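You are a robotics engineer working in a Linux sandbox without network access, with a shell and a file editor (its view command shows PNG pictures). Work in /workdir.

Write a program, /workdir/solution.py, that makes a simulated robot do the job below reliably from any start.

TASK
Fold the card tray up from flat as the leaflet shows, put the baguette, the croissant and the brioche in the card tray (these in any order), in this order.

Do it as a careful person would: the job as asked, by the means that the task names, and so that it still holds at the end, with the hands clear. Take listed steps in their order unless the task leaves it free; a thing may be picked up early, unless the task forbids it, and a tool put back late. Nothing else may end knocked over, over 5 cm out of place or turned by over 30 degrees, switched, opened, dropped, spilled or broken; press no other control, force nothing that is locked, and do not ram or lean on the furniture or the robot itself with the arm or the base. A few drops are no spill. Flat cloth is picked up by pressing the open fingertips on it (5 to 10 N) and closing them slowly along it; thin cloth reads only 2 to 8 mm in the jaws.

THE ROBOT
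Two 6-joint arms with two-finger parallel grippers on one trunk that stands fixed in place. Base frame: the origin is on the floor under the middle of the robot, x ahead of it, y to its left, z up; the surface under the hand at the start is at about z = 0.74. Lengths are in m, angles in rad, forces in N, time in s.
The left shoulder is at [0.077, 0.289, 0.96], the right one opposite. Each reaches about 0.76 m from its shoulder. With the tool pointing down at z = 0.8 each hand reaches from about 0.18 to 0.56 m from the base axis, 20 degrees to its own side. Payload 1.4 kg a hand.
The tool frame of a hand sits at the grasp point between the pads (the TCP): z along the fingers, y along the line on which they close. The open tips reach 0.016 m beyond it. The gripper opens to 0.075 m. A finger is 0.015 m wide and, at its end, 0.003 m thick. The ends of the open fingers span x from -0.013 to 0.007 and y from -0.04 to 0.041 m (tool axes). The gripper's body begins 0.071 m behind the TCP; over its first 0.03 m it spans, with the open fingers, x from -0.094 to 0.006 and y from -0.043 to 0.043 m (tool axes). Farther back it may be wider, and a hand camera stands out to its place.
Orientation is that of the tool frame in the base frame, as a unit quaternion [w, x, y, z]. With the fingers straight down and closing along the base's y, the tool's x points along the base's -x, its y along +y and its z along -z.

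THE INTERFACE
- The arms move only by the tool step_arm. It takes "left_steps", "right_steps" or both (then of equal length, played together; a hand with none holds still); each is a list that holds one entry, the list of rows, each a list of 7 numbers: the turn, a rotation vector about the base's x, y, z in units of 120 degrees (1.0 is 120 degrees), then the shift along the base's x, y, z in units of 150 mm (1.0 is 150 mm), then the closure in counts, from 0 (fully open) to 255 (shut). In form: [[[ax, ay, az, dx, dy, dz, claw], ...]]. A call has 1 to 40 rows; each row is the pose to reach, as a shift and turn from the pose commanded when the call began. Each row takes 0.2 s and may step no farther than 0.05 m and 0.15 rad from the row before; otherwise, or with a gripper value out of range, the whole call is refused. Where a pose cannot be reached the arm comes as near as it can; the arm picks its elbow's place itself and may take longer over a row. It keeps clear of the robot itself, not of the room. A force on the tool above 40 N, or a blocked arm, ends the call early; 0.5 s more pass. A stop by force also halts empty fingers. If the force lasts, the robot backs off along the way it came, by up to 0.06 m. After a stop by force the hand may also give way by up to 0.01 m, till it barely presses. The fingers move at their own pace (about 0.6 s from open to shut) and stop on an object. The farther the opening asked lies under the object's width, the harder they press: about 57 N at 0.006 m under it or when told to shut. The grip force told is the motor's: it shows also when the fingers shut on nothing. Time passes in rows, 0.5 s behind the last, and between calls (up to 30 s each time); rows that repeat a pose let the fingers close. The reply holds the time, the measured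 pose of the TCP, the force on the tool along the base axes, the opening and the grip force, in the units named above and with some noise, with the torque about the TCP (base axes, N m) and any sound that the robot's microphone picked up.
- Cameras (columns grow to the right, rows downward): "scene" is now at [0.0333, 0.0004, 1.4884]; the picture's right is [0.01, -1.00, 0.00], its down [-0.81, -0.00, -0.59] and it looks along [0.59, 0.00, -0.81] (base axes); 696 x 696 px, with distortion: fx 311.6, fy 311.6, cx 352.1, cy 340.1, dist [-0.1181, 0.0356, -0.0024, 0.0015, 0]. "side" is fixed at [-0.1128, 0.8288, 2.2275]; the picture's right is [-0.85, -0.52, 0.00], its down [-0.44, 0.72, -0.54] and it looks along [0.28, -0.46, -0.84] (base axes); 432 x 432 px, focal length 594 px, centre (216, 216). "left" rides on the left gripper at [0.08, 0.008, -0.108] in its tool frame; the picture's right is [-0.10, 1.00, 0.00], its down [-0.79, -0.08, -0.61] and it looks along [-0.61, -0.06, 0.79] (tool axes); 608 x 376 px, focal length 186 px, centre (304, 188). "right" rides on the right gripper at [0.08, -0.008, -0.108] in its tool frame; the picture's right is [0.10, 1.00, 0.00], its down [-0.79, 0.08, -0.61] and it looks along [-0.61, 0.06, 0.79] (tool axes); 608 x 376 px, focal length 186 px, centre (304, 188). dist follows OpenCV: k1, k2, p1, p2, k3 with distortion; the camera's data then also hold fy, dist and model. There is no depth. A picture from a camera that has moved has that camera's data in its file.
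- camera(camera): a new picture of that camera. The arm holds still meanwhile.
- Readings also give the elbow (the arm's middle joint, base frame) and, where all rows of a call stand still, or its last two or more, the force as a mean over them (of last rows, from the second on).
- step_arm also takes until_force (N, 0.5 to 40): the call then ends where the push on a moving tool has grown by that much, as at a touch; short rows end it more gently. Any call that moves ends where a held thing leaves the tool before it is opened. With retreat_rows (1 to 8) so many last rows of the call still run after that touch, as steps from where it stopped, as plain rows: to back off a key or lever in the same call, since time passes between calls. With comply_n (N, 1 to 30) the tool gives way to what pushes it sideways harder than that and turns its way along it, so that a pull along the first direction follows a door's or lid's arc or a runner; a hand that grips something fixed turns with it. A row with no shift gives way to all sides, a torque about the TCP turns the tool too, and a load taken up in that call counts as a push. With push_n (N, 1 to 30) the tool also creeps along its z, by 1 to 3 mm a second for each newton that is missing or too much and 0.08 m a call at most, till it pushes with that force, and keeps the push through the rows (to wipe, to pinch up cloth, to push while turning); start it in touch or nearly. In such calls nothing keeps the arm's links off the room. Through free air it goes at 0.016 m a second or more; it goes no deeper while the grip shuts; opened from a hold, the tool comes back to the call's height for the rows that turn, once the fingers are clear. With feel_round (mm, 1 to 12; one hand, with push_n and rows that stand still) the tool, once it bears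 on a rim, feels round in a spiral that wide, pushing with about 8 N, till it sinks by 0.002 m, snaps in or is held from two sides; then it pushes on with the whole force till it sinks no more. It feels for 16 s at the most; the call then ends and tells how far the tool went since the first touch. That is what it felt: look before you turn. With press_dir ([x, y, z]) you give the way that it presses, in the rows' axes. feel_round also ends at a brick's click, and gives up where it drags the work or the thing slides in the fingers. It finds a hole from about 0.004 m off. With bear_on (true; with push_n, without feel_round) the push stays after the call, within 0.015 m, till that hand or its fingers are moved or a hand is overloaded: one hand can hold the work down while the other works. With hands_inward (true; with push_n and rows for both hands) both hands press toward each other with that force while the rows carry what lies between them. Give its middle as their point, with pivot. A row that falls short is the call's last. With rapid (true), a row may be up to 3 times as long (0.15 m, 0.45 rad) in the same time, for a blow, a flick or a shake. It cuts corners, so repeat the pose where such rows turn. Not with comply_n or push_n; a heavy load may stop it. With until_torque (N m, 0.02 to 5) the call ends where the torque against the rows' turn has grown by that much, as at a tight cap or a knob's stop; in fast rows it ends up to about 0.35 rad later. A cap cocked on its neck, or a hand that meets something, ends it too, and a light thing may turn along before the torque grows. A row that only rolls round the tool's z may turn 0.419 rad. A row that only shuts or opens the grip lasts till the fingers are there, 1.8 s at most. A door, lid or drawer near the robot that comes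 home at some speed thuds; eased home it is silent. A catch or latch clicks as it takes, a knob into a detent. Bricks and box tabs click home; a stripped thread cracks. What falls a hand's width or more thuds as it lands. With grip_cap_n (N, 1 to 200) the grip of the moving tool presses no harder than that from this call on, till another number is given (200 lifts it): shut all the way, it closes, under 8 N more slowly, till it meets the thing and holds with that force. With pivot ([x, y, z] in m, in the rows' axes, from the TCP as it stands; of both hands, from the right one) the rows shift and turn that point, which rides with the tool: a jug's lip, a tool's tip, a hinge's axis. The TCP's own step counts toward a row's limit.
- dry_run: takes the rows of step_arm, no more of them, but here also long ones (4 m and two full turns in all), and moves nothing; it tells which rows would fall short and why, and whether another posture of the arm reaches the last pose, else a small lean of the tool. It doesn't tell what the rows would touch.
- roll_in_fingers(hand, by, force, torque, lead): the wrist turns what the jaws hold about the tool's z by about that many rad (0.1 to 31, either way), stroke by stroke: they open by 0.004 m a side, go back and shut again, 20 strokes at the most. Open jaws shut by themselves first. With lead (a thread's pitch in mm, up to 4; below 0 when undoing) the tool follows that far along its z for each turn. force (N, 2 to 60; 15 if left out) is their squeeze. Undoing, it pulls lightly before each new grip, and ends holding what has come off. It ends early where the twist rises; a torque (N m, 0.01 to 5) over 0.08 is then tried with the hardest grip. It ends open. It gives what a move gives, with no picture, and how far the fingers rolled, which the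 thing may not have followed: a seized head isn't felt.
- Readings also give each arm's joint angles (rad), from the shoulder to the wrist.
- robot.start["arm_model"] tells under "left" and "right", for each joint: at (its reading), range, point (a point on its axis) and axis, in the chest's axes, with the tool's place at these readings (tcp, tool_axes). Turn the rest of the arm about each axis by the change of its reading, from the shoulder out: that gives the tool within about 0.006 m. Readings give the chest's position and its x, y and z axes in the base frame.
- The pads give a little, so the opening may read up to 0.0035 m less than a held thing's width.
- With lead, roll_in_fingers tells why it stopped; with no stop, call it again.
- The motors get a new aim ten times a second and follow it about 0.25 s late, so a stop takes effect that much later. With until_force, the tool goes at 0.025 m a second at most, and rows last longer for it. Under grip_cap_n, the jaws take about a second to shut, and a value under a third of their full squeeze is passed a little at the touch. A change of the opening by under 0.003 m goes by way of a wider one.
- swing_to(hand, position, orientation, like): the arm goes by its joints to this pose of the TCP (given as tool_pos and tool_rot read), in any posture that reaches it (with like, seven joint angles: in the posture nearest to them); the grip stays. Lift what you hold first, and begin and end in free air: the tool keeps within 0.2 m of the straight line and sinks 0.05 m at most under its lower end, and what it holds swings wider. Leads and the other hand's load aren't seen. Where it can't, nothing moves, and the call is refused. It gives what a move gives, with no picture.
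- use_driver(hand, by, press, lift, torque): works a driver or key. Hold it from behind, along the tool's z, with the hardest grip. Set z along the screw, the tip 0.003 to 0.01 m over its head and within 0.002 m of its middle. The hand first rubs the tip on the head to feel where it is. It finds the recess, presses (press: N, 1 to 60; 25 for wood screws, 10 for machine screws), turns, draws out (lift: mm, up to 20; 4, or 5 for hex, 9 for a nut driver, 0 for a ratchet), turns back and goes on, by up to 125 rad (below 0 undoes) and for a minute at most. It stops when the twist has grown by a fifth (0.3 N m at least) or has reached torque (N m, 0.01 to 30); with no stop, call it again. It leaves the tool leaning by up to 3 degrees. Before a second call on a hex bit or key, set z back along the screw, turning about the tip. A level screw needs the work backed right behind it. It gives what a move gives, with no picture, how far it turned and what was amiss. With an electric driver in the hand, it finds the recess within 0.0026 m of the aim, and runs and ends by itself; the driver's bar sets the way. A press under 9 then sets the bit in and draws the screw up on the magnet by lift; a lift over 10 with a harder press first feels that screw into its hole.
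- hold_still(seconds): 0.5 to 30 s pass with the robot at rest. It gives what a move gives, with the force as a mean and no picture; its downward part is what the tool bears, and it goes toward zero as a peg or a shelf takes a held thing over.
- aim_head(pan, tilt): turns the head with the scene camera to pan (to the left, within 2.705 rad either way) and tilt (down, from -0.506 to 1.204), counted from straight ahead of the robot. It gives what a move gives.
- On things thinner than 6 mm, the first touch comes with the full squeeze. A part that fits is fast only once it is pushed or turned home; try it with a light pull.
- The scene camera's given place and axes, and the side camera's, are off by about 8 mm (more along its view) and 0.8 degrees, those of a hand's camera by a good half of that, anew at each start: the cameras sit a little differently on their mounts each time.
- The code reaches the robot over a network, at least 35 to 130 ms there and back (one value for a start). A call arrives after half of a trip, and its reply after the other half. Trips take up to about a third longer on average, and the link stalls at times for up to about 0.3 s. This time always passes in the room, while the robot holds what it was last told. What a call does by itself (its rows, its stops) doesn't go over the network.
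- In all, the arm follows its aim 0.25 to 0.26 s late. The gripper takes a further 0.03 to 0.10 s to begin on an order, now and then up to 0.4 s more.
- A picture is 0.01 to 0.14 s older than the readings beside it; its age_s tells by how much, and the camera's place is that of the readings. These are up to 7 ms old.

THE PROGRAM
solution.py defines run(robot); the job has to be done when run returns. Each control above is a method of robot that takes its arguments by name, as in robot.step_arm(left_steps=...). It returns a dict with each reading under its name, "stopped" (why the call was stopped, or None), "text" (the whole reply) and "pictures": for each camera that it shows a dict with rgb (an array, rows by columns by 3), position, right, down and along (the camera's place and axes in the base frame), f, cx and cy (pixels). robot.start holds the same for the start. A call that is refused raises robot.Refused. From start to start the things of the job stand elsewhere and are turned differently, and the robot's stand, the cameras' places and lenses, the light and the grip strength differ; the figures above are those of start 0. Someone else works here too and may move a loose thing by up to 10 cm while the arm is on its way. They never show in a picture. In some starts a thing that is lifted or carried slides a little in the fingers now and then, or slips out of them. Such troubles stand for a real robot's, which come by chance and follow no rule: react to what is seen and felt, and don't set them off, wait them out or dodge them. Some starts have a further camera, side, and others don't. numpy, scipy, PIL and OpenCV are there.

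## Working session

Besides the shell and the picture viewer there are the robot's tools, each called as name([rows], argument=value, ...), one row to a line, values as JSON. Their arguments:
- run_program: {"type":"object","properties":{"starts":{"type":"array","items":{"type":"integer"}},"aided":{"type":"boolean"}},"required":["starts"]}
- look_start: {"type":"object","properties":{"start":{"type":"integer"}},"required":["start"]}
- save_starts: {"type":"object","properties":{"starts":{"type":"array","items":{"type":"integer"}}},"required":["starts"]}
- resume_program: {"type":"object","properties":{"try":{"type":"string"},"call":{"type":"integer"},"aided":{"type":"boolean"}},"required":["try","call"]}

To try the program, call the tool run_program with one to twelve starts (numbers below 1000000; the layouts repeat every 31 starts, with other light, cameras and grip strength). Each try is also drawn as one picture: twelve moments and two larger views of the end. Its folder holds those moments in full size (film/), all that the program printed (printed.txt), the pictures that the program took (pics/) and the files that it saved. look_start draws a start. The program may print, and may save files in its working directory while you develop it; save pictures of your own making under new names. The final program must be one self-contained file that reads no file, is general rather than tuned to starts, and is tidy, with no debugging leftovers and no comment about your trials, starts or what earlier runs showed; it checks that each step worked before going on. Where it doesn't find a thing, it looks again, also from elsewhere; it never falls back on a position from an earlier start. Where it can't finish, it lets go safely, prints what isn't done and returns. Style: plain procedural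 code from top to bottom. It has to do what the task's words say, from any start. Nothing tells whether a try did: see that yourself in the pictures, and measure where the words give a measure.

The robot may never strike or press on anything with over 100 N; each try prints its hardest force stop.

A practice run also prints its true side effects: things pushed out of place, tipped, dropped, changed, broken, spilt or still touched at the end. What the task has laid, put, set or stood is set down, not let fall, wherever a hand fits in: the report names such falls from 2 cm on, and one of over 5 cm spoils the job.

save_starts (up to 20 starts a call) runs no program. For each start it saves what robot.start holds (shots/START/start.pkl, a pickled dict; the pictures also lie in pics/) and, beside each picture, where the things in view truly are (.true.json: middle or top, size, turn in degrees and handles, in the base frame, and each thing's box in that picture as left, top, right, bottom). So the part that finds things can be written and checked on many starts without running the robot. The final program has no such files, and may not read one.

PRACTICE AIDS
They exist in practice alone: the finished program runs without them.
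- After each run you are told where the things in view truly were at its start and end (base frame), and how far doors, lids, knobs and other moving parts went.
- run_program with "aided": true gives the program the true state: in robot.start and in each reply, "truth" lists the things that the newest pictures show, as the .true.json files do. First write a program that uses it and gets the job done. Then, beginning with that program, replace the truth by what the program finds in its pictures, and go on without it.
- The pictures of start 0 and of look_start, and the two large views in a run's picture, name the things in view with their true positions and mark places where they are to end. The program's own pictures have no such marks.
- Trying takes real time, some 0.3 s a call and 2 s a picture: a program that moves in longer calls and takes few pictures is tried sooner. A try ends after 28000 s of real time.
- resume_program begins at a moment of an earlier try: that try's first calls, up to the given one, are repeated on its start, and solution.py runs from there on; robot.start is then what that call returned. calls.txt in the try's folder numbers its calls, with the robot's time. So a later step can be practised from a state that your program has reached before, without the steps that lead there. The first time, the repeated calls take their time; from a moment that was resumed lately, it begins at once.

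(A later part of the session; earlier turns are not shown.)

```bash
cd /workdir; wc -l src/*.py; cat b.sh; cat src/a_arm.py; cat src/dbg.py
```

```text
  373 src/a_arm.py
  347 src/b_see.py
  551 src/c_fold.py
  265 src/d_bread.py
   55 src/dbg.py
   75 src/e_run.py
   14 src/m_a.py
    8 src/m_b.py
   19 src/m_r.py
    8 src/m_w.py
 1715 total
./mk.sh src/a_arm.py src/dbg.py src/b_see.py src/c_fold.py src/d_bread.py src/e_run.py "$@"
"""Folds the card tray from its flat blank and puts the three breads in it.

Tray frame: origin in the middle of the base, x (v) across the tray and away from the robot,
y (u) along the tray and to the left, z up. Angles are in degrees, except those of the joints.
"""
from itertools import product
from types import SimpleNamespace

import cv2
import numpy as np
from scipy.ndimage import map_coordinates
from scipy.optimize import least_squares
from scipy.spatial.transform import Rotation

A = np.array
UP = A([0, 0, 1.0])
DOWN = np.diag([-1.0, 1, -1])
SIDE = {'left': 1, 'right': -1}
OTHER = {'left': 'right', 'right': 'left'}

# The arm: link lengths, joint ranges, joint stiffness (N m/rad) and the lag that friction causes (rad).
UPPER, FORE, FORE_OFFSET, WRIST = 0.264, 0.245, 0.0603, 0.0739
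TOOL = A([0.044, 0, 0.1662])
TIP = A([0.001, 0, 0.016])
LOW = A([-2.583, -1.535, 0.035, -1.535, 0.035, -2.059])
HIGH = A([3.019, 2.059, 3.054, 1.535, 3.106, 2.059])
STIFFNESS = A([80, 80, 80, 15, 12, 10.0])
LAG = A([7, 19, 16, 17, 14, 13]) * 1e-3

# Balls that cover forearm, wrist and hand: link, centre and radius in mm.
BALLS = A([[0, -5, -7, -13, 44], [0, -2, 3, -67, 47], [0, 0, 0, -120, 35], [0, 30, 0, -180, 40],
           [0, 60, -10, -256, 66], [1, 10, -19, 21, 20], [1, -55, 2, -25, 32], [1, -71, -18, 4, 21],
           [1, 10, -7, -69, 46], [2, 3, 19, -5, 53], [3, -107, 43, -87, 4], [3, -81, -22, -103, 16],
           [3, -34, 21, -91, 14], [3, -26, -56, -86, 6], [3, 121, -15, -132, 4], [3, -29, 66, -38, 14],
           [3, -3, -60, -18, 12], [3, 56, 1, -118, 13]]) * [1, 0.001, 0.001, 0.001, 0.001]

# Kept clear round the trunk's axis, and the farthest that a pressing hand is aimed past its place.
TRUNK, STRAIN = 0.142, 0.118

# Points on the underside of the gripper's body and on its camera, in the tool frame.
HULL = A([(x, y, z) for x in np.linspace(-0.094, 0.006, 6) for y in np.linspace(-0.043, 0.043, 5)
          for z in (-0.071, -0.1, -0.13)] + [(x, y, -0.095) for x in (0.06, 0.09, 0.11) for y in (-0.025, 0.025)]
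         + [(x * t, y * t, -0.071 * t) for x in (-0.08, -0.04, 0) for y in (-0.025, 0.025) for t in (0.55, 0.8)])

S = SimpleNamespace()


class Trouble(Exception):
    """A move was stopped, or a step did not work."""


# ---------------------------------------------------------------- geometry and kinematics

def turn_of(vector):
    return Rotation.from_rotvec(vector).as_matrix()


def vector_of(R):
    return Rotation.from_matrix(R).as_rotvec()


def polar(angle):
    return A([np.cos(np.radians(angle)), np.sin(np.radians(angle))])


def bearing(x, y):
    return (np.degrees(np.arctan2(y, x)) + 60) % 360 - 60


def rx(angle):
    c, s = polar(angle)
    return A([[1, 0, 0], [0, c, -s], [0, s, c]])


def ry(angle):
    c, s = polar(angle)
    return A([[c, 0, s], [0, 1, 0], [-s, 0, c]])


def rz(angle):
    c, s = polar(angle)
    return A([[c, -s, 0], [s, c, 0], [0, 0, 1]])


def yaw_of(R):
    return np.degrees(np.arctan2(R[1, 0], R[0, 0]))


def links(hand, joints):
    """Axes and origin of the forearm, the two wrist links and the tool."""
    s, q = SIDE[hand], np.degrees(joints)
    base = rz(-s * q[0])
    fore = base @ ry(q[1] + q[2])
    wrist = fore @ ry(q[3])
    roll = wrist @ rx(-s * (q[4] - 90))
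    tool = roll @ rz(-s * q[5])
    elbow = A([0.06, s * 0.3, 0.9595]) + base @ ([0.02, 0, 0] + ry(q[1]) @ [0, 0, UPPER])
    first = elbow + fore @ [-FORE_OFFSET, 0, FORE]
    second = first + wrist @ [0, 0, WRIST]
    return [(first, fore), (second, wrist), (second, roll), (second + tool @ TOOL, tool)]


def forward(hand, joints):
    return links(hand, joints)[-1]


def inverse(hand, p, R):
    """Joint angles for a pose of the TCP, and the cosine of the elbow's bend (over 1: out of reach)."""
    s = SIDE[hand]
    w = p - R @ TOOL - [0.06, s * 0.3, 0.9595]
    heading = np.arctan2(w[1], w[0])
    local = rz(-np.degrees(heading)) @ R
    pitch = np.arctan2(local[0, 2], local[2, 2]) % (2 * np.pi)
    tilt = -np.arcsin(np.clip(local[1, 2], -1, 1))
    roll = np.radians(yaw_of(rx(-np.degrees(tilt)) @ ry(-np.degrees(pitch)) @ local))
    r, z = np.hypot(w[0], w[1]) - 0.02 - WRIST * np.sin(pitch), w[2] - WRIST * np.cos(pitch)
    lower = np.hypot(FORE, FORE_OFFSET)
    stretch = (r * r + z * z - UPPER ** 2 - lower ** 2) / (2 * UPPER * lower)
    bend = np.arccos(np.clip(stretch, -1, 1))
    shoulder = np.arctan2(r, z) - np.arctan2(lower * np.sin(bend), UPPER + lower * np.cos(bend))
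    elbow = bend + np.arctan2(FORE_OFFSET, FORE)
    return A([-s * heading, shoulder, elbow, pitch - shoulder - elbow, np.pi / 2 - s * tilt, -s * roll]), stretch


def tip_jacobian(hand, joints):
    def tip(q):
        p, R = forward(hand, q)
        return p + R @ TIP
    return (A([tip(joints + step) for step in np.eye(6) * 1e-5]) - tip(joints)).T / 1e-5


def wind_up(hand, joints, push):
    """How far the soft joints must be aimed past their place for the tip to push like this."""
    return tip_jacobian(hand, joints).T @ push / STIFFNESS if np.any(push) else np.zeros(6)


def balls(hand, joints):
    frames = A([np.c_[R * [1, SIDE[hand], 1], p] for p, R in links(hand, joints)])
    return np.einsum('kij,kj->ki', frames[BALLS[:, 0].astype(int)], np.c_[BALLS[:, 1:4], np.ones(len(BALLS))])


def shapes(hand, targets, farthest=0.88, careful=True):
    """The arm's balls at these targets, as it stands and as it is aimed; None if one is out of reach."""
    found = []
    for p, R, _, push in targets:
        joints, stretch = inverse(hand, p, R)
        for q in (joints, joints + wind_up(hand, joints, push)):
            if stretch > farthest or (q < LOW + 0.04).any() or (q > HIGH - 0.04).any():
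                return None
            found.append(balls(hand, q))
        if (np.hypot(*found[-2][:, :2].T) - BALLS[:, 4]).min() < TRUNK or careful and brushes(hand, p, R):
            return None
    return A(found)


def gap(one, other):
    apart = np.linalg.norm(one[:, None, :, None] - other[None, :, None], axis=-1)
    return (apart - BALLS[:, 4:] - BALLS[:, 4]).min()


def row(hand, p, R, claw):
    p0, R0 = S.aim[hand]
    return [*(vector_of(R @ R0.T) / np.radians(120)).tolist(), *((p - p0) / 0.15).tolist(), claw]


def passes(hand, targets, shape):
    """Whether the arm keeps clear of the robot's body at these targets, with a little to spare."""
    if (shape[..., 0] - BALLS[:, 4]).min() > 0.22:
        return True
    rows = [row(hand, A([0.36, SIDE[hand] * 0.25, 0.88]), targets[0][1], 0)]
    rows += [row(hand, p - [0.007, 0, 0], R, 0) for p, R, _, _ in targets]
    return 'body' not in S.robot.dry_run(**{hand + '_steps': [rows]})['text']


def plan(hand, rest, *works):
    """Picks an option (cost, key, targets) for the other hand and for each of this hand's works, arms apart."""
    def reachable(arm, options):
        found = [(cost, key, targets, shapes(arm, targets)) for cost, key, targets in options]
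        return [option for option in found if option[3] is not None]

    def price(option, other):
        room = gap(option[3], other[3])
        return option[0] + 100 * max(0.018 - room, 0) if room > 0.004 else np.inf

    rest, works = reachable(OTHER[hand], rest), [reachable(hand, work) for work in works]
    own = A([other[0] for other in rest])
    prices = [A([[price(option, other) for option in work] for other in rest]) for work in works]
    while rest and all(works):
        totals = own + sum(table.min(1) for table in prices)
        k = totals.argmin()
        if totals[k] == np.inf:
            break
        picks = [table[k].argmin() for table in prices]
        if not passes(OTHER[hand], *rest[k][2:]):
            own[k] = np.inf
        for table, work, pick in zip(prices, works, picks):
            if not passes(hand, *work[pick][2:]):
                table[:, pick] = np.inf
        if own[k] + sum(table[k, pick] for table, pick in zip(prices, picks)) < np.inf:
            log('plan', round(totals[k],2), rest[k][1][0], np.round(np.degrees(vector_of(rest[k][1][1]@DOWN))))  #D
            return [rest[k][1]] + [work[pick][1] for work, pick in zip(works, picks)]
        log('plan: body')  #D
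    raise Trouble('the two hands cannot both reach the tray')


# ---------------------------------------------------------------- moving

def keep(reply):
    if 'left_tool_pos' in reply:
        S.last = reply
    S.clicks += sum(line.count('click') for line in reply.get('text', '').splitlines() if line.startswith('heard'))
    note(reply)  #D
    return reply


def measured(hand):
    w, x, y, z = S.last[hand + '_tool_rot']
    return A(S.last[hand + '_tool_pos']), Rotation.from_quat([x, y, z, w]).as_matrix()


def opening(hand):
    return S.last[hand + '_opening']


def claw_for(width):
    return int(np.clip(round(255 * (1 - width / 0.075)), 0, 255))


def settle(hand, p, R):
    """Notes that the hand is aimed at this pose and pushes on nothing."""
    S.aim[hand] = S.goal[hand] = (A(p, float), R)
    S.push[hand], S.wound[hand] = np.zeros(3), np.zeros(6)


def check(reply):
    if reply['stopped'] or 'out of reach' in reply['text']:
        for hand in SIDE:
            settle(hand, *measured(hand))
        raise Trouble(reply['stopped'] or 'a pose is out of reach')


def swing(hand, p, R):
    x, y, z, w = Rotation.from_matrix(R).as_quat().tolist()
    like = np.insert(inverse(hand, A(p), R)[0], 2, 0).tolist()
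    reply = keep(S.robot.swing_to(hand=hand, position=A(p, float).tolist(), orientation=[w, x, y, z], like=like))
    settle(hand, p, R)
    check(reply)


def target(p, R, claw=None, push=(0, 0, 0)):
    return A(p, float), R, claw, A(push, float)


def between(a, b, count):
    turn = vector_of(b[1] @ a[1].T)
    return [(a[0] + (b[0] - a[0]) * t, turn_of(turn * t) @ a[1], b[2], a[3] + (b[3] - a[3]) * t)
            for t in np.arange(1, count + 1) / count]


def subdivide(starts, paths, step, twist, ramp, least):
    """Rows through the targets of each hand, in step with one another."""
    rows = {hand: [starts[hand]] for hand in paths}
    for targets in zip(*paths.values()):
        legs = {hand: (rows[hand][-1], (p, R, rows[hand][-1][2] if claw is None else claw, push))
                for hand, (p, R, claw, push) in zip(paths, targets)}
        count = max(max(np.linalg.norm(b[0] - a[0]) / step, np.linalg.norm(vector_of(b[1] @ a[1].T)) / twist,
                        np.linalg.norm(b[3] - a[3]) / ramp, least) for a, b in legs.values())
        for hand, (a, b) in legs.items():
            rows[hand] += between(a, b, int(np.ceil(count - 1e-6)))
    return {hand: rows[hand][1:] for hand in paths}


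def lead(hand, rows, gain):
    """Aims that make the soft, rubbing joints follow the rows and push as the rows ask."""
    now = inverse(hand, *measured(hand))[0]
    aim = inverse(hand, *S.aim[hand])[0] - S.wound[hand]
    lag, aims = LAG * gain, []
    for p, R, claw, push in rows:
        wanted = inverse(hand, p, R)[0]
        moving = abs(wanted - now) > 3e-4
        aim = np.where(moving, wanted + lag * np.sign(wanted - now), np.clip(aim, wanted - lag, wanted + lag))
        now = np.where(moving, wanted, now)
        S.wound[hand] = wind_up(hand, wanted, push)
        aims.append(target(*forward(hand, aim + S.wound[hand]), claw))
    return aims


def off_the_body(hand, aims):
    """The aims, those nearest to the robot moved out a little if the arm would meet its body."""
    room = A([(balls(hand, inverse(hand, p, R)[0])[:, 0] - BALLS[:, 4]).min() for p, R, _, _ in aims])
    nearest = np.nonzero(room < min(room.min() + 0.02, 0.22))[0]
    for _ in range(4 if len(nearest) and min(aim[0][2] for aim in aims) < 0.87 else 0):
        rows = [row(hand, *aims[k][:3]) for k in nearest[-40:]]
        if 'body' not in S.robot.dry_run(**{hand + '_steps': [rows]})['text']:
            break
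        log('  nudge', hand, round(room.min(), 3))  #D
        for k in nearest:
            aims[k][0][0] += 0.003
    return aims


def play(paths, step=0.02, twist=0.08, ramp=3.0, least=1, gain=0.9, **options):
    """Moves hands through their targets (TCP, axes, claw, push). A hand left out keeps its push."""
    rows = subdivide({h: (*S.goal[h], S.claw[h], S.push[h]) for h in paths}, paths, step, twist, ramp, least)
    aims = subdivide({h: target(*S.aim[h], S.claw[h]) for h in paths},
                     {h: off_the_body(h, lead(h, rows[h], gain)) for h in paths}, 0.048, 0.145, 1, 1)
    for hand in paths:
        S.goal[hand], S.push[hand] = rows[hand][-1][:2], rows[hand][-1][3]
    for first in range(0, len(aims[hand]), 40):
        steps = {}
        for hand in paths:
            part = aims[hand][first:first + 40]
            steps[hand + '_steps'] = [[row(hand, *aim[:3]) for aim in part]]
            S.aim[hand], S.claw[hand] = part[-1][:2], part[-1][2]
        reply = keep(S.robot.step_arm(**steps, **options))
        if 'left the tool' in (reply['stopped'] or ''):
            bearing_down = {h: [target(*S.goal[h], push=S.push[h])] for h in SIDE if h not in paths and S.push[h].any()}
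            for hand in SIDE:
                settle(hand, *measured(hand))
            if bearing_down:
                play(bearing_down, gain=0)
            return reply
        check(reply)
    return reply


def go(hand, targets, **how):
    return play({hand: targets}, **how)


def travel(hand, targets):
    return go(hand, targets, step=0.04, twist=0.13)


def picture(camera):
    return {**keep(S.robot.camera(camera=camera))['pictures'][camera], 'name': camera}


def give(R, push):
    """How far the fingertip stays behind its reading when it pushes."""
    return 0.0003 * push - 0.0002 * R[:, 2] * (R[:, 2] @ push)


def on_tray(hand, place, R, claw=None, push=(0, 0, 0), point=TIP):
    """Target that brings a point of the tool to a place; place, axes and push are in the tray frame."""
    origin, T = S.frame[hand]
    push, axes = A(push, float), S.tilt[hand] @ T @ R
    return target(origin + T @ (place + give(R, push) - R @ (point - TIP)) - axes @ TIP, axes, claw, T @ push)


def axes_on_tray(hand):
    return S.frame[hand][1].T @ S.tilt[hand].T @ measured(hand)[1]


def tip_on_tray(hand, point=TIP):
    (origin, T), (p, R) = S.frame[hand], measured(hand)
    return T.T @ (p + R @ TIP - give(R, S.push[hand]) - origin) + axes_on_tray(hand) @ (point - TIP)


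def felt(hand):
    """The tip's push in the tray frame, from how far the joints stay behind their aim."""
    joints = inverse(hand, *measured(hand))[0]
    behind = inverse(hand, *S.aim[hand])[0] - joints
    behind -= np.clip(behind, -LAG / 2, LAG / 2)
    weighted = tip_jacobian(hand, joints).T / (STIFFNESS * LAG)[:, None]
    return S.frame[hand][1].T @ np.linalg.lstsq(weighted, behind / LAG, rcond=None)[0]


def pointing(hand, lean=0, pitch=0, yaw=0):
    """Fingers down and closing along the tray (yaw 90: across it), leaning to the hand's side and to the robot."""
    return ry(-pitch) @ rx(-SIDE[hand] * lean) @ rz(-SIDE[hand] * yaw) @ DOWN


import pickle
np.set_printoptions(precision=4,suppress=True,linewidth=200)
TRUTH={}; DUMP=[]
LOG=[]
def log(*a):
    if not str(a[0]).startswith('   crease'): LOG.append(' '.join(map(str,a)))
CALLS=[0]
def note(r):
    CALLS[0]+=1
    for t in r.get('truth',[]): TRUTH[t['name']]=t
    std=('t:','left_','right_','chest','head pan','stops so far','left joints allow','right joints allow')
    x=[l[:160] for l in r.get('text','').split('\n') if l and not l.startswith(std)]
    if x and 'left_tool_pos' in r and not r.get('pictures'): log('  NOTE',*x)
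def now(n): return TRUTH.get('card tray '+n,{}).get('now',np.nan)
SH={'front wall':'F','back wall':'B','right front ear':'RFe','right back ear':'RBe','left front ear':'LFe','left back ear':'LBe','right outer wall':'Ro','right wall top':'Rt','right inner wall':'Ri','left outer wall':'Lo','left wall top':'Lt','left inner wall':'Li'}
def ang(tag=''):
    T=TRUTH; t=T.get('card tray')
    if t: log('    #%d'%(CALLS[0]-1),tag,'tray',t['centre'],t['yaw'],'tilt',t['tilt'],' '.join(f"{v}={T['card tray '+k]['now']:.0f}" for k,v in SH.items() if 'card tray '+k in T and abs(T['card tray '+k]['now'])>0.5))
def angs():
    T=TRUTH; t=T.get('card tray')
    return t and ' '.join(f"{v}={T['card tray '+k]['now']:.0f}" for k,v in SH.items() if 'card tray '+k in T and abs(T['card tray '+k]['now']-S.__dict__.setdefault('said',{}).get(k,0))>1.2 and not S.said.update({k:T['card tray '+k]['now']}))
def true_angles(T):
    g=lambda n:T.get('card tray '+n,{}).get('now',0); r={}
    for a,an in((1,'back'),(-1,'front')):
        r['wall',a]=g(an+' wall')
        for b,bn in((1,'left'),(-1,'right')):
            r['ear',a,b]=g(f'{bn} {an} ear'); r['outer',b]=g(bn+' outer wall'); r['top',b]=g(bn+' wall top'); r['inner',b]=g(bn+' inner wall')
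    return r
def trayframe():
    t=TRUTH['card tray']; return A(t['centre']),rz((t['yaw']+180)%180-90)
def where(h,at=TIP): return np.round(tip_on_tray(h,at)*1000,1)
def dump(tag,h,c):
    DUMP.append(dict(tag=tag,hand=h,pic=c,meas={a:measured(a) for a in SIDE},eye=dict(S.eye),frame=dict(getattr(S,'frame',{})),truth=dict(TRUTH),angles=dict(S.angle),tilt=dict(S.tilt),loading=S.loading,unsure=set(S.unsure)))
def flush(): pickle.dump(DUMP,open('dump.pkl','wb')); open('log.txt','w').write('\n'.join(LOG)+'\n')

def resume(robot,walls=(1,-1),ears=(),ends=(),eye={}):
    begin(robot); S.eye.update(eye); S.loading=len(ends)==2
    for h in SIDE: swing(h, measured(h)[0]+0.01*UP, measured(h)[1])
    for a in walls: S.angle['wall',a]=85; S.standing.add(('wall',a))
    for b in ears: S.angle['ear',1,b]=S.angle['ear',-1,b]=85; S.standing.add(('ears',b))
    for b in ends: S.angle.update({(name, b): 90 for name in ('outer', 'top', 'inner')})
    survey()
    if eye:
        travel('left', [on_tray('left', A([0, 0, z]), S.tray[1].T @ pointing('left', 15, 10), 0) for z in (0.13, 0.07)])
        c=picture('left'); view=fit_tray(c, eye_pose('left'), tip_on_tray('left'), [0.04] * 3 + [0.01] * 3, 40)[0]
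        (p, R), (axes, place), T = measured('left'), S.eye['left'], S.frame['left'][1]; true = view[0].T @ axes
        S.tilt['left'] = R @ (T @ true).T; S.bias=(p + R @ TIP - T @ (view[1] + true @ (TIP - place))-S.tray[0])*[1,1,0]; log('bias',S.bias)
    else: first_look()
    survey()
    ang('resumed')

def seen_picture(guess):
    top,value,poly=S.seen; i,j=((CORNER-guess[:2])/CELL).astype(int)
    im=cv2.polylines(np.uint8(top[...,::-1]).copy(),[np.int32((CORNER-poly)[:,::-1]/CELL)],True,(0,255,0)); cut=(slice(max(i-60,0),i+60),slice(j-60,j+60))
    cv2.imwrite('see_%03d.png'%CALLS[0],np.hstack([im[cut],np.uint8(np.dstack([value[cut]*255]*3))]))
```

```bash
cd /workdir; cat src/b_see.py
```

```text
# ---------------------------------------------------------------- the tray's shape

# Creases: long walls at v = WALL, ears at u = EAR, end walls at u = END, their tops and inner walls beyond.
WALL, EAR, END, TOP, INNER = 0.0885, 0.1084, 0.1108, 0.1548, 0.1597
HEIGHT, FLAP = 0.0442, 0.0918


def outline(corners, a=1, b=1):
    """Points 4 mm apart round a panel of the flat blank."""
    corners = A(corners) * [a, b]
    sides = [np.linspace(p, q, int(np.linalg.norm(q - p) / 0.004) + 1, endpoint=False)
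             for p, q in zip(corners, np.roll(corners, -1, 0))]
    return np.insert(np.vstack(sides), 2, 0.001, axis=1)


def oblong(v0, v1, u0, u1):
    return [(v0, u0), (v1, u0), (v1, u1), (v0, u1)]


def make_panels():
    """Each panel's outline and its creases (name, axis, side, place), from the outermost to the base."""
    ear = [(0.091, EAR), (0.1311, EAR), (0.1271, 0.168), (0.114, 0.1933), (0.095, 0.1933), (0.091, 0.189)]
    panels = {'base': (outline(oblong(-WALL, WALL, -END, END)), [])}
    for a, b in product((1, -1), repeat=2):
        wall, outer, top = (('wall', a), 0, a, WALL), (('outer', b), 1, b, END), (('top', b), 1, b, TOP)
        panels['slot', a, b] = outline(oblong(0.029, 0.066, 0.1043, 0.1083), a, b), []
        panels['wall', a] = outline(oblong(WALL, WALL + HEIGHT, -EAR, EAR), a), [wall]
        panels['ear', a, b] = outline(ear, a, b), [(('ear', a, b), 1, b, EAR), wall]
        panels['outer', b] = outline(oblong(-0.0895, 0.0895, END, TOP), 1, b), [outer]
        panels['top', b] = outline(oblong(-0.0875, 0.0875, TOP, INNER), 1, b), [top, outer]
        panels['inner', b] = (outline([(-0.087, INNER), (0.087, INNER), (0.0839, 0.2026), (-0.0839, 0.2026)], 1, b),
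                              [(('inner', b), 1, b, INNER), top, outer])
    return dict(sorted(panels.items(), key=lambda item: len(item[1][1])))


PANELS = make_panels()


def known():
    """The panels that are not in the midst of being folded."""
    return [name for name, (_, creases) in PANELS.items() if not any(crease[0] in S.unsure for crease in creases)]


def folded(name, angles):
    points, creases = PANELS[name][0].copy(), PANELS[name][1]
    for crease, axis, side, place in creases:
        (c, s), out, z = polar(angles.get(crease, 0)), side * points[:, axis] - place, points[:, 2]
        points[:, axis], points[:, 2] = side * (place + c * out - s * z), s * out + c * z
    return points


# ---------------------------------------------------------------- seeing

def camera_pose(c):
    U, _, V = np.linalg.svd(A([c['right'], c['down'], c['along']], float))
    return U @ V, A(c['position'], float)


def project(c, points, pose=None):
    R, t = pose or camera_pose(c)
    X = (A(points) - t) @ R.T
    depth = np.maximum(X[..., 2], 1e-3)
    x, y = np.clip(X[..., 0] / depth, -3, 3), np.clip(X[..., 1] / depth, -3, 3)
    if 'dist' in c:
        k1, k2, p1, p2, k3 = c['dist']
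        r2 = x * x + y * y
        g = 1 + r2 * (k1 + r2 * (k2 + r2 * k3))
        x, y = x * g + 2 * p1 * x * y + p2 * (r2 + 2 * x * x), y * g + p1 * (r2 + 2 * y * y) + 2 * p2 * x * y
    return np.stack([c['cx'] + c['f'] * x, c['cy'] + c.get('fy', c['f']) * y], -1)


def sample(image, at, outside=0):
    return map_coordinates(image, [at[..., 1], at[..., 0]], order=1, cval=outside)


def silhouette(c, pose, angles, names=PANELS, border=0):
    """Where the tray should look like card. Its outside does so only by its hue: it takes on some colour from the table."""
    mask, faces = np.zeros(A(c['rgb'].shape[:2]) + 2 * border, np.uint8), []
    for name in names:
        points = folded(name, angles)
        middle = points.mean(0)
        normal = np.cross(points[0] - middle, points[len(points) // 4] - middle)
        steep = abs(normal[2]) < 0.7 * np.linalg.norm(normal)
        outside = steep and (normal[:2] @ middle[:2]) * (normal @ (pose[1] - middle)) > 0
        faces.append((steep / np.linalg.norm(pose[1] - middle), points, int(S.loading or name[0] != 'slot' and not outside)))
    for _, points, white in sorted(faces, key=lambda face: face[0]):
        cv2.fillPoly(mask, [np.int32((project(c, points, pose) + border) * 16)], white, shift=4)
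    return mask.astype(np.float32)


def white_of(rgb, mask):
    inside = rgb[mask > 0].astype(np.float32)
    if len(inside) < 200:
        raise Trouble('the tray is not in view')
    return np.median(inside[inside[:, 2] >= np.percentile(inside[:, 2], 70)], 0)


def warmth(tint):
    return (tint[..., 0] - tint[..., 2]) / (tint[..., 0] + tint[..., 2] + 0.05)


def materials(c):
    """How much each pixel looks like card and like wood, and a level that steps from the one to the other.

    The finished tray is dim and takes on some of the bread's colour, so there only the hue tells.
    """
    tint = c['rgb'] / c['white']
    hue = warmth(tint)
    if S.loading:
        wood = np.clip((hue - 0.15) / 0.07, 0, 1)
        return 1 - wood, wood * (hue < 0.36), -2 * np.clip(hue, 0.1, 0.26)
    wood = np.clip((hue - 0.07) / 0.08, 0, 1)
    return (1 - wood) * np.clip((tint[..., 2] - 0.3) / 0.15, 0, 1), wood, tint[..., 2] - 0.45 * tint[..., 0]


def crust(rgb, white):
    """How much each pixel looks like bread, which is redder than the wood."""
    redness = np.log((rgb[..., 0] / white[0] + 0.04) / (rgb[..., 2] / white[2] + 0.04))
    return np.float32(np.clip((redness - np.median(redness[redness > 0.25]) - 0.1) / 0.15, 0, 1))


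def slide(c, pose, angles, evidence, reach):
    """The camera's pose, turned so that the tray's silhouette covers the most card and the least wood."""
    mask = cv2.resize(silhouette(c, pose, angles, border=reach), None, fx=0.5, fy=0.5, interpolation=cv2.INTER_AREA)
    score = cv2.matchTemplate(mask, cv2.resize(evidence, None, fx=0.5, fy=0.5), cv2.TM_CCORR)
    shift = 2 * A(cv2.minMaxLoc(score)[3]) - reach
    return turn_of(A([shift[1], -shift[0], 0]) / c['f'] * 0.8) @ pose[0], pose[1]


def edges(c, pose, angles, wood, level, reach):
    """For the outline points on the silhouette: which they are, where the edge is seen, and its normal."""
    mask = silhouette(c, pose, angles)
    shape = [folded(name, angles) for name in known()]
    points, ahead = np.vstack(shape), np.vstack([np.roll(part, -1, 0) for part in shape])
    at, way = project(c, points, pose), project(c, ahead, pose) - project(c, points, pose)
    way /= np.linalg.norm(way, axis=1, keepdims=True) + 1e-9
    normal = way[:, ::-1] * [1, -1]
    side = np.round(sample(mask, at - 2 * normal, np.nan) - sample(mask, at + 2 * normal, np.nan))
    index = np.nonzero((abs(side) == 1) & ((points - pose[1]) @ pose[0][2] > 0.03))[0]
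    at, way, normal = at[index], way[index], normal[index] * side[index, None]
    steps = np.arange(-reach - 1.5, reach + 1.6, 0.5)
    line = at[:, None] + steps[:, None] * normal[:, None]
    profile = sum(sample(level, line + k * way[:, None], np.nan) for k in (-1, 0, 1)) / 3
    parts = (sample(wood, line + normal[:, None])[:, 4:] > 0.4) & (sample(wood, line - 1.5 * normal[:, None])[:, :-4] < 0.9)
    drop = np.nan_to_num(profile[:, :-4] - profile[:, 4:]) * parts
    rows, best = np.arange(len(index)), np.clip(drop.argmax(1), 1, drop.shape[1] - 2)
    a, b, d = (drop[rows, best + k] for k in (-1, 0, 1))
    offset = steps[best + 2] + 0.25 * np.clip((a - d) / np.minimum(a - 2 * b + d, -1e-6), -2, 2)
    good = b > 0.08
    return index[good], (at + offset[:, None] * normal)[good], normal[good]


def fit_tray(c, pose, pivot, spread, reach, hidden=()):
    """The camera's pose in the tray frame and the creases' angles, or None.

    The camera may turn about the pivot and shift by about spread. What the hidden shapes cover is left out.
    """
    c['white'] = white_of(c['rgb'], silhouette(c, pose, S.angle))
    card, wood, level = materials(c)
    for points, image in product(hidden, (card, wood)):
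        cv2.fillConvexPoly(image, np.int32(hull_of(project(c, points, pose))), 0)
    loose = [name for name, angle in S.angle.items() if name[0] in ('wall', 'ear') and angle and not S.loading]

    def guess(x):
        Q = turn_of(x[:3])
        return (pose[0] @ Q.T, pivot + Q @ (pose[1] - pivot) + x[3:6]), {
            **S.angle, **{name: S.angle[name] + change for name, change in zip(loose, x[6:])}}

    def misses(x):
        view, bent = guess(x)
        points = np.vstack([folded(name, bent) for name in known()])[index]
        return np.sum((project(c, points, view) - seen) * normal, 1)

    def cost(x):
        miss = misses(x) / softness
        return np.r_[np.sign(miss) * np.sqrt(np.log1p(miss ** 2)), x / scale]

    scale = np.r_[spread, [5] * len(loose)]
    x, view = np.zeros(len(scale)), slide(c, pose, S.angle, np.float32(0.4 * card - wood), reach)
    for width, softness in ((10, 5), (10, 1.7), (7, 1.2), (4, 0.7), (2.5, 0.5)):
        index, seen, normal = edges(c, view, guess(x)[1], wood, level, width)
        x = least_squares(cost, x, x_scale=scale, max_nfev=12).x
        view = guess(x)[0]
    mask = cv2.erode(silhouette(c, *guess(x), known()), np.ones((5, 5)))
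    log('   fit',(abs(misses(x)) < 1).sum(),len(index),round(float((mask * wood).sum() / (mask * card).sum()),3),np.degrees(x[:3]).round(1),(x[3:6]*1000).round(1),x[6:].round())  #D
    S.dbg=guess(x),seen  #D
    enough, foreign = 120 if c['name'] == 'scene' else 25 if hidden else 40, 1.5 if S.loading else 0.06
    if (abs(misses(x)) < 1).sum() < enough or (mask * wood).sum() > foreign * (mask * card).sum():
        return None
    return guess(x)


def apex(rgb, guess):
    """The pixel at the end of a dark finger that points up in the picture."""
    x, y = int(guess[0]) - 25, int(guess[1]) - 25
    patch = cv2.resize(rgb[y:y + 55, x:x + 50].max(2).astype(np.float32), None, fx=6, fy=6, interpolation=cv2.INTER_CUBIC)
    dark = patch < (np.percentile(patch[-40:], 10) + np.percentile(patch[:90], 50)) / 2
    labels = cv2.connectedComponents(dark.astype(np.uint8))[1]
    rows, columns = np.nonzero(labels == np.bincount(labels[-3], dark[-3]).argmax())
    return A([x, y]) + (A([columns[rows < rows.min() + 9].mean(), rows.min()]) + 0.5) / 6 - 0.5


def calibrate(hand):
    """Finds where the camera sits on the hand from the open fingertips in its pictures."""
    (p, R), shots = S.goal[hand], []
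    for offset in (0.014, -0.014, 0):
        go(hand, [target(p + [0, offset, 0], R, 0)], least=3)
        shots.append(picture(hand))
    c, brightest = shots[-1], np.max([shot['rgb'] for shot in shots], 0)
    (p, R), (axes, place) = measured(hand), camera_pose(c)
    axes, place = axes @ R, R.T @ (place - p)
    tips = A([[0.006, side * (opening(hand) / 2 + 0.002), 0.016] for side in (-1, 1)])
    seen = A([apex(brightest, guess) for guess in project(c, tips, (axes, place))])
    shift = least_squares(lambda x: (project(c, tips, (axes, place + x)) - seen).ravel(), np.zeros(3), x_scale=0.001).x
    log('calib', hand, shift)  #D
    S.eye[hand] = axes, place + shift * (np.linalg.norm(shift) < 0.016)
    return c


def eye_pose(hand):
    """The hand camera's pose in the tray frame."""
    (axes, place), R = S.eye[hand], axes_on_tray(hand)
    return axes @ R.T, tip_on_tray(hand) + R @ (place - TIP)


def locate(hand, hidden=()):
    """Finds, with the hand's camera, where the tray lies by this hand's readings and how they tilt the tool."""
    c = picture(hand) if hand in S.eye else calibrate(hand)
    spread = [0.005] * 6 if hand in S.white else [0.04] * 3 + [0.01] * 3
    if S.loading:
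        spread = [0.003] * 3 + [0.005, 0.005, 0.001]
    dump('locate', hand, c)  #D
    fit = fit_tray(c, eye_pose(hand), tip_on_tray(hand), spread, 40, hidden)
    if fit is None:
        raise Trouble('the tray is not where it was')
    view, S.white[hand] = fit[0], c['white']
    (p, R), (axes, place), T = measured(hand), S.eye[hand], S.frame[hand][1]
    true = view[0].T @ axes
    S.tilt[hand] = R @ (T @ true).T
    S.frame[hand] = p + R @ TIP - T @ (view[1] + true @ (TIP - place)), T
    if not S.loading:
        S.height[hand] = S.frame[hand][0][2] - S.tray[0][2]
    log('  locate', hand, S.frame[hand][0], np.degrees(vector_of(S.tilt[hand])).round(1))  #D
    return c


# ---------------------------------------------------------------- the table from the head camera

TABLE, CELL, CORNER, CELLS = 0.74, 0.0025, A([1.0, 0.8]), (360, 600)
GRID = CORNER - np.moveaxis(np.indices(CELLS), 0, -1) * CELL
ANYWHERE = (0, 0), np.inf
BOARD = A(oblong(-0.12, 0.12, -0.105, 0.105))


def top_view(c, z, pose=None):
    """The picture laid on the level z: rows run toward the robot, columns to its right."""
    pixels = project(c, np.insert(GRID, 2, z, axis=2), pose).astype(np.float32)
    return cv2.remap(c['rgb'], pixels[..., 0], pixels[..., 1], cv2.INTER_LINEAR).astype(np.float32)


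def turned(polygon, yaw):
    return polygon @ rz(yaw)[:2, :2].T


def disk(radius):
    return cv2.getStructuringElement(cv2.MORPH_ELLIPSE, (2 * radius + 1, 2 * radius + 1))


def hull_of(points):
    return cv2.convexHull(np.float32(points[:, :2]))[:, 0]


def footprint(angles):
    """The tray's outline from above when it is folded by these angles."""
    return hull_of(np.vstack([folded(name, angles) for name in PANELS]))


def search(value, polygon, yaws, rim, near):
    """Score, place and turn at which the value just inside the polygon most exceeds that just outside."""
    half, best = int(np.linalg.norm(polygon, axis=1).max() / CELL) + rim + 2, (-np.inf,)
    far = np.linalg.norm(GRID - near[0], axis=2) > near[1]
    for yaw in yaws:
        inside = np.zeros((2 * half + 1, 2 * half + 1), np.uint8)
        cv2.fillPoly(inside, [np.int32((half - turned(polygon, yaw)[:, ::-1] / CELL) * 16)], 1, shift=4)
        inner, outer = inside - cv2.erode(inside, disk(rim)), cv2.dilate(inside, disk(rim)) - inside
        score = cv2.filter2D(value, -1, inner / inner.sum() - outer / outer.sum(), borderType=cv2.BORDER_REPLICATE)
        score[far] = -1
        if score.max() > best[0]:
            best = float(score.max()), GRID.reshape(-1, 2)[score.argmax()], yaw
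    return best


def find_shape(value, polygon, near=ANYWHERE):
    yaw = search(value, polygon, range(-90, 90, 6), 5, near)[2]
    return search(value, polygon, range(yaw - 5, yaw + 6), 3, near)


def parking(hand):
    return A([0.2, SIDE[hand] * 0.5, 0.92]), rz(SIDE[hand] * 30) @ DOWN


def park(hand):
    p, R = S.goal[hand]
    if np.linalg.norm(p - parking(hand)[0]) > 0.01:
        travel(hand, [target([*p[:2], max(p[2], 0.88)], R), target(*parking(hand))])


def survey():
    """Finds the tray, the table's front edge and the bread board, with both hands out of the way."""
    for hand in SIDE:
        park(hand)
    for pan, tilt in ((0, 0), (0.25, 0.1), (-0.25, -0.1), (0, 0.2)):
        if pan or tilt or S.head_turned:
            keep(S.robot.aim_head(pan=pan, tilt=0.94 + tilt))
            S.head_turned = bool(pan or tilt)
        c = picture('scene')
        dump('scene', None, c)  #D
        c['position'] = A(c['position']) + S.bias
        top, (axes, place) = np.log(top_view(c, TABLE + 0.03 * S.loading) + 8), camera_pose(c)
        top -= np.median(top[100:280, 150:450], (0, 1))
        pale, grey = np.clip(top[..., 2], 0, 0.7), np.clip(top[..., 2] - top[..., 0], 0, 0.4)
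        near = (S.tray[0][:2], 0.17 + 0.5 * abs(tilt)) if S.tray else ANYWHERE
        _, origin, yaw = find_shape(grey + pale * (not S.loading), footprint(S.angle), near)
        origin, T = np.r_[origin, TABLE + 0.001], rz(yaw)
        spread = [0.002, 0.002, 0.1, 0.03, 0.03, 0.0002 if S.tray else 0.008]
        fit = fit_tray(c, (axes @ T, T.T @ (place - origin)), np.zeros(3), spread, 16)
        if fit is not None:
            break
    else:
        raise Trouble('the tray is not to be seen')
    view = fit[0]
    T = axes.T @ view[0]
    origin = place - T @ view[1]
    c['position'] += UP * (TABLE + 0.001 - origin[2])
    if not S.tray:
        S.bias[2] = TABLE + 0.001 - origin[2]
    S.tray = np.r_[origin[:2], TABLE + 0.001], rz(yaw_of(T))
    S.frame = {hand: (S.tray[0] + S.height[hand] * UP, S.tray[1]) for hand in SIDE}
    wood = np.clip(warmth(top_view(c, TABLE) / c['white']), 0, 0.3)[:, 170:470]
    S.edge = CORNER[0] - CELL * (np.sort(wood[220:-4] - wood[224:], 1)[:, 120:280].mean(1).argmax() + 221.5)
    top = top_view(c, TABLE + 0.012)
    red = np.log(top[..., 0] + 5)
    dark = np.clip(np.median(red[warmth(top / c['white']) > 0.3]) - red, 0.1, 0.6)
    S.board = find_shape(np.maximum(np.float32(dark * (1 + (warmth(top / c['white']) > 0.03))), crust(top, c['white'])), BOARD)[1:]
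    log('survey', S.tray[0], round(yaw_of(T), 1), 'edge', round(S.edge, 3), 'board', S.board, TRUTH.get('wooden bread board', {}).get('centre')); ang()  #D
    return c
```

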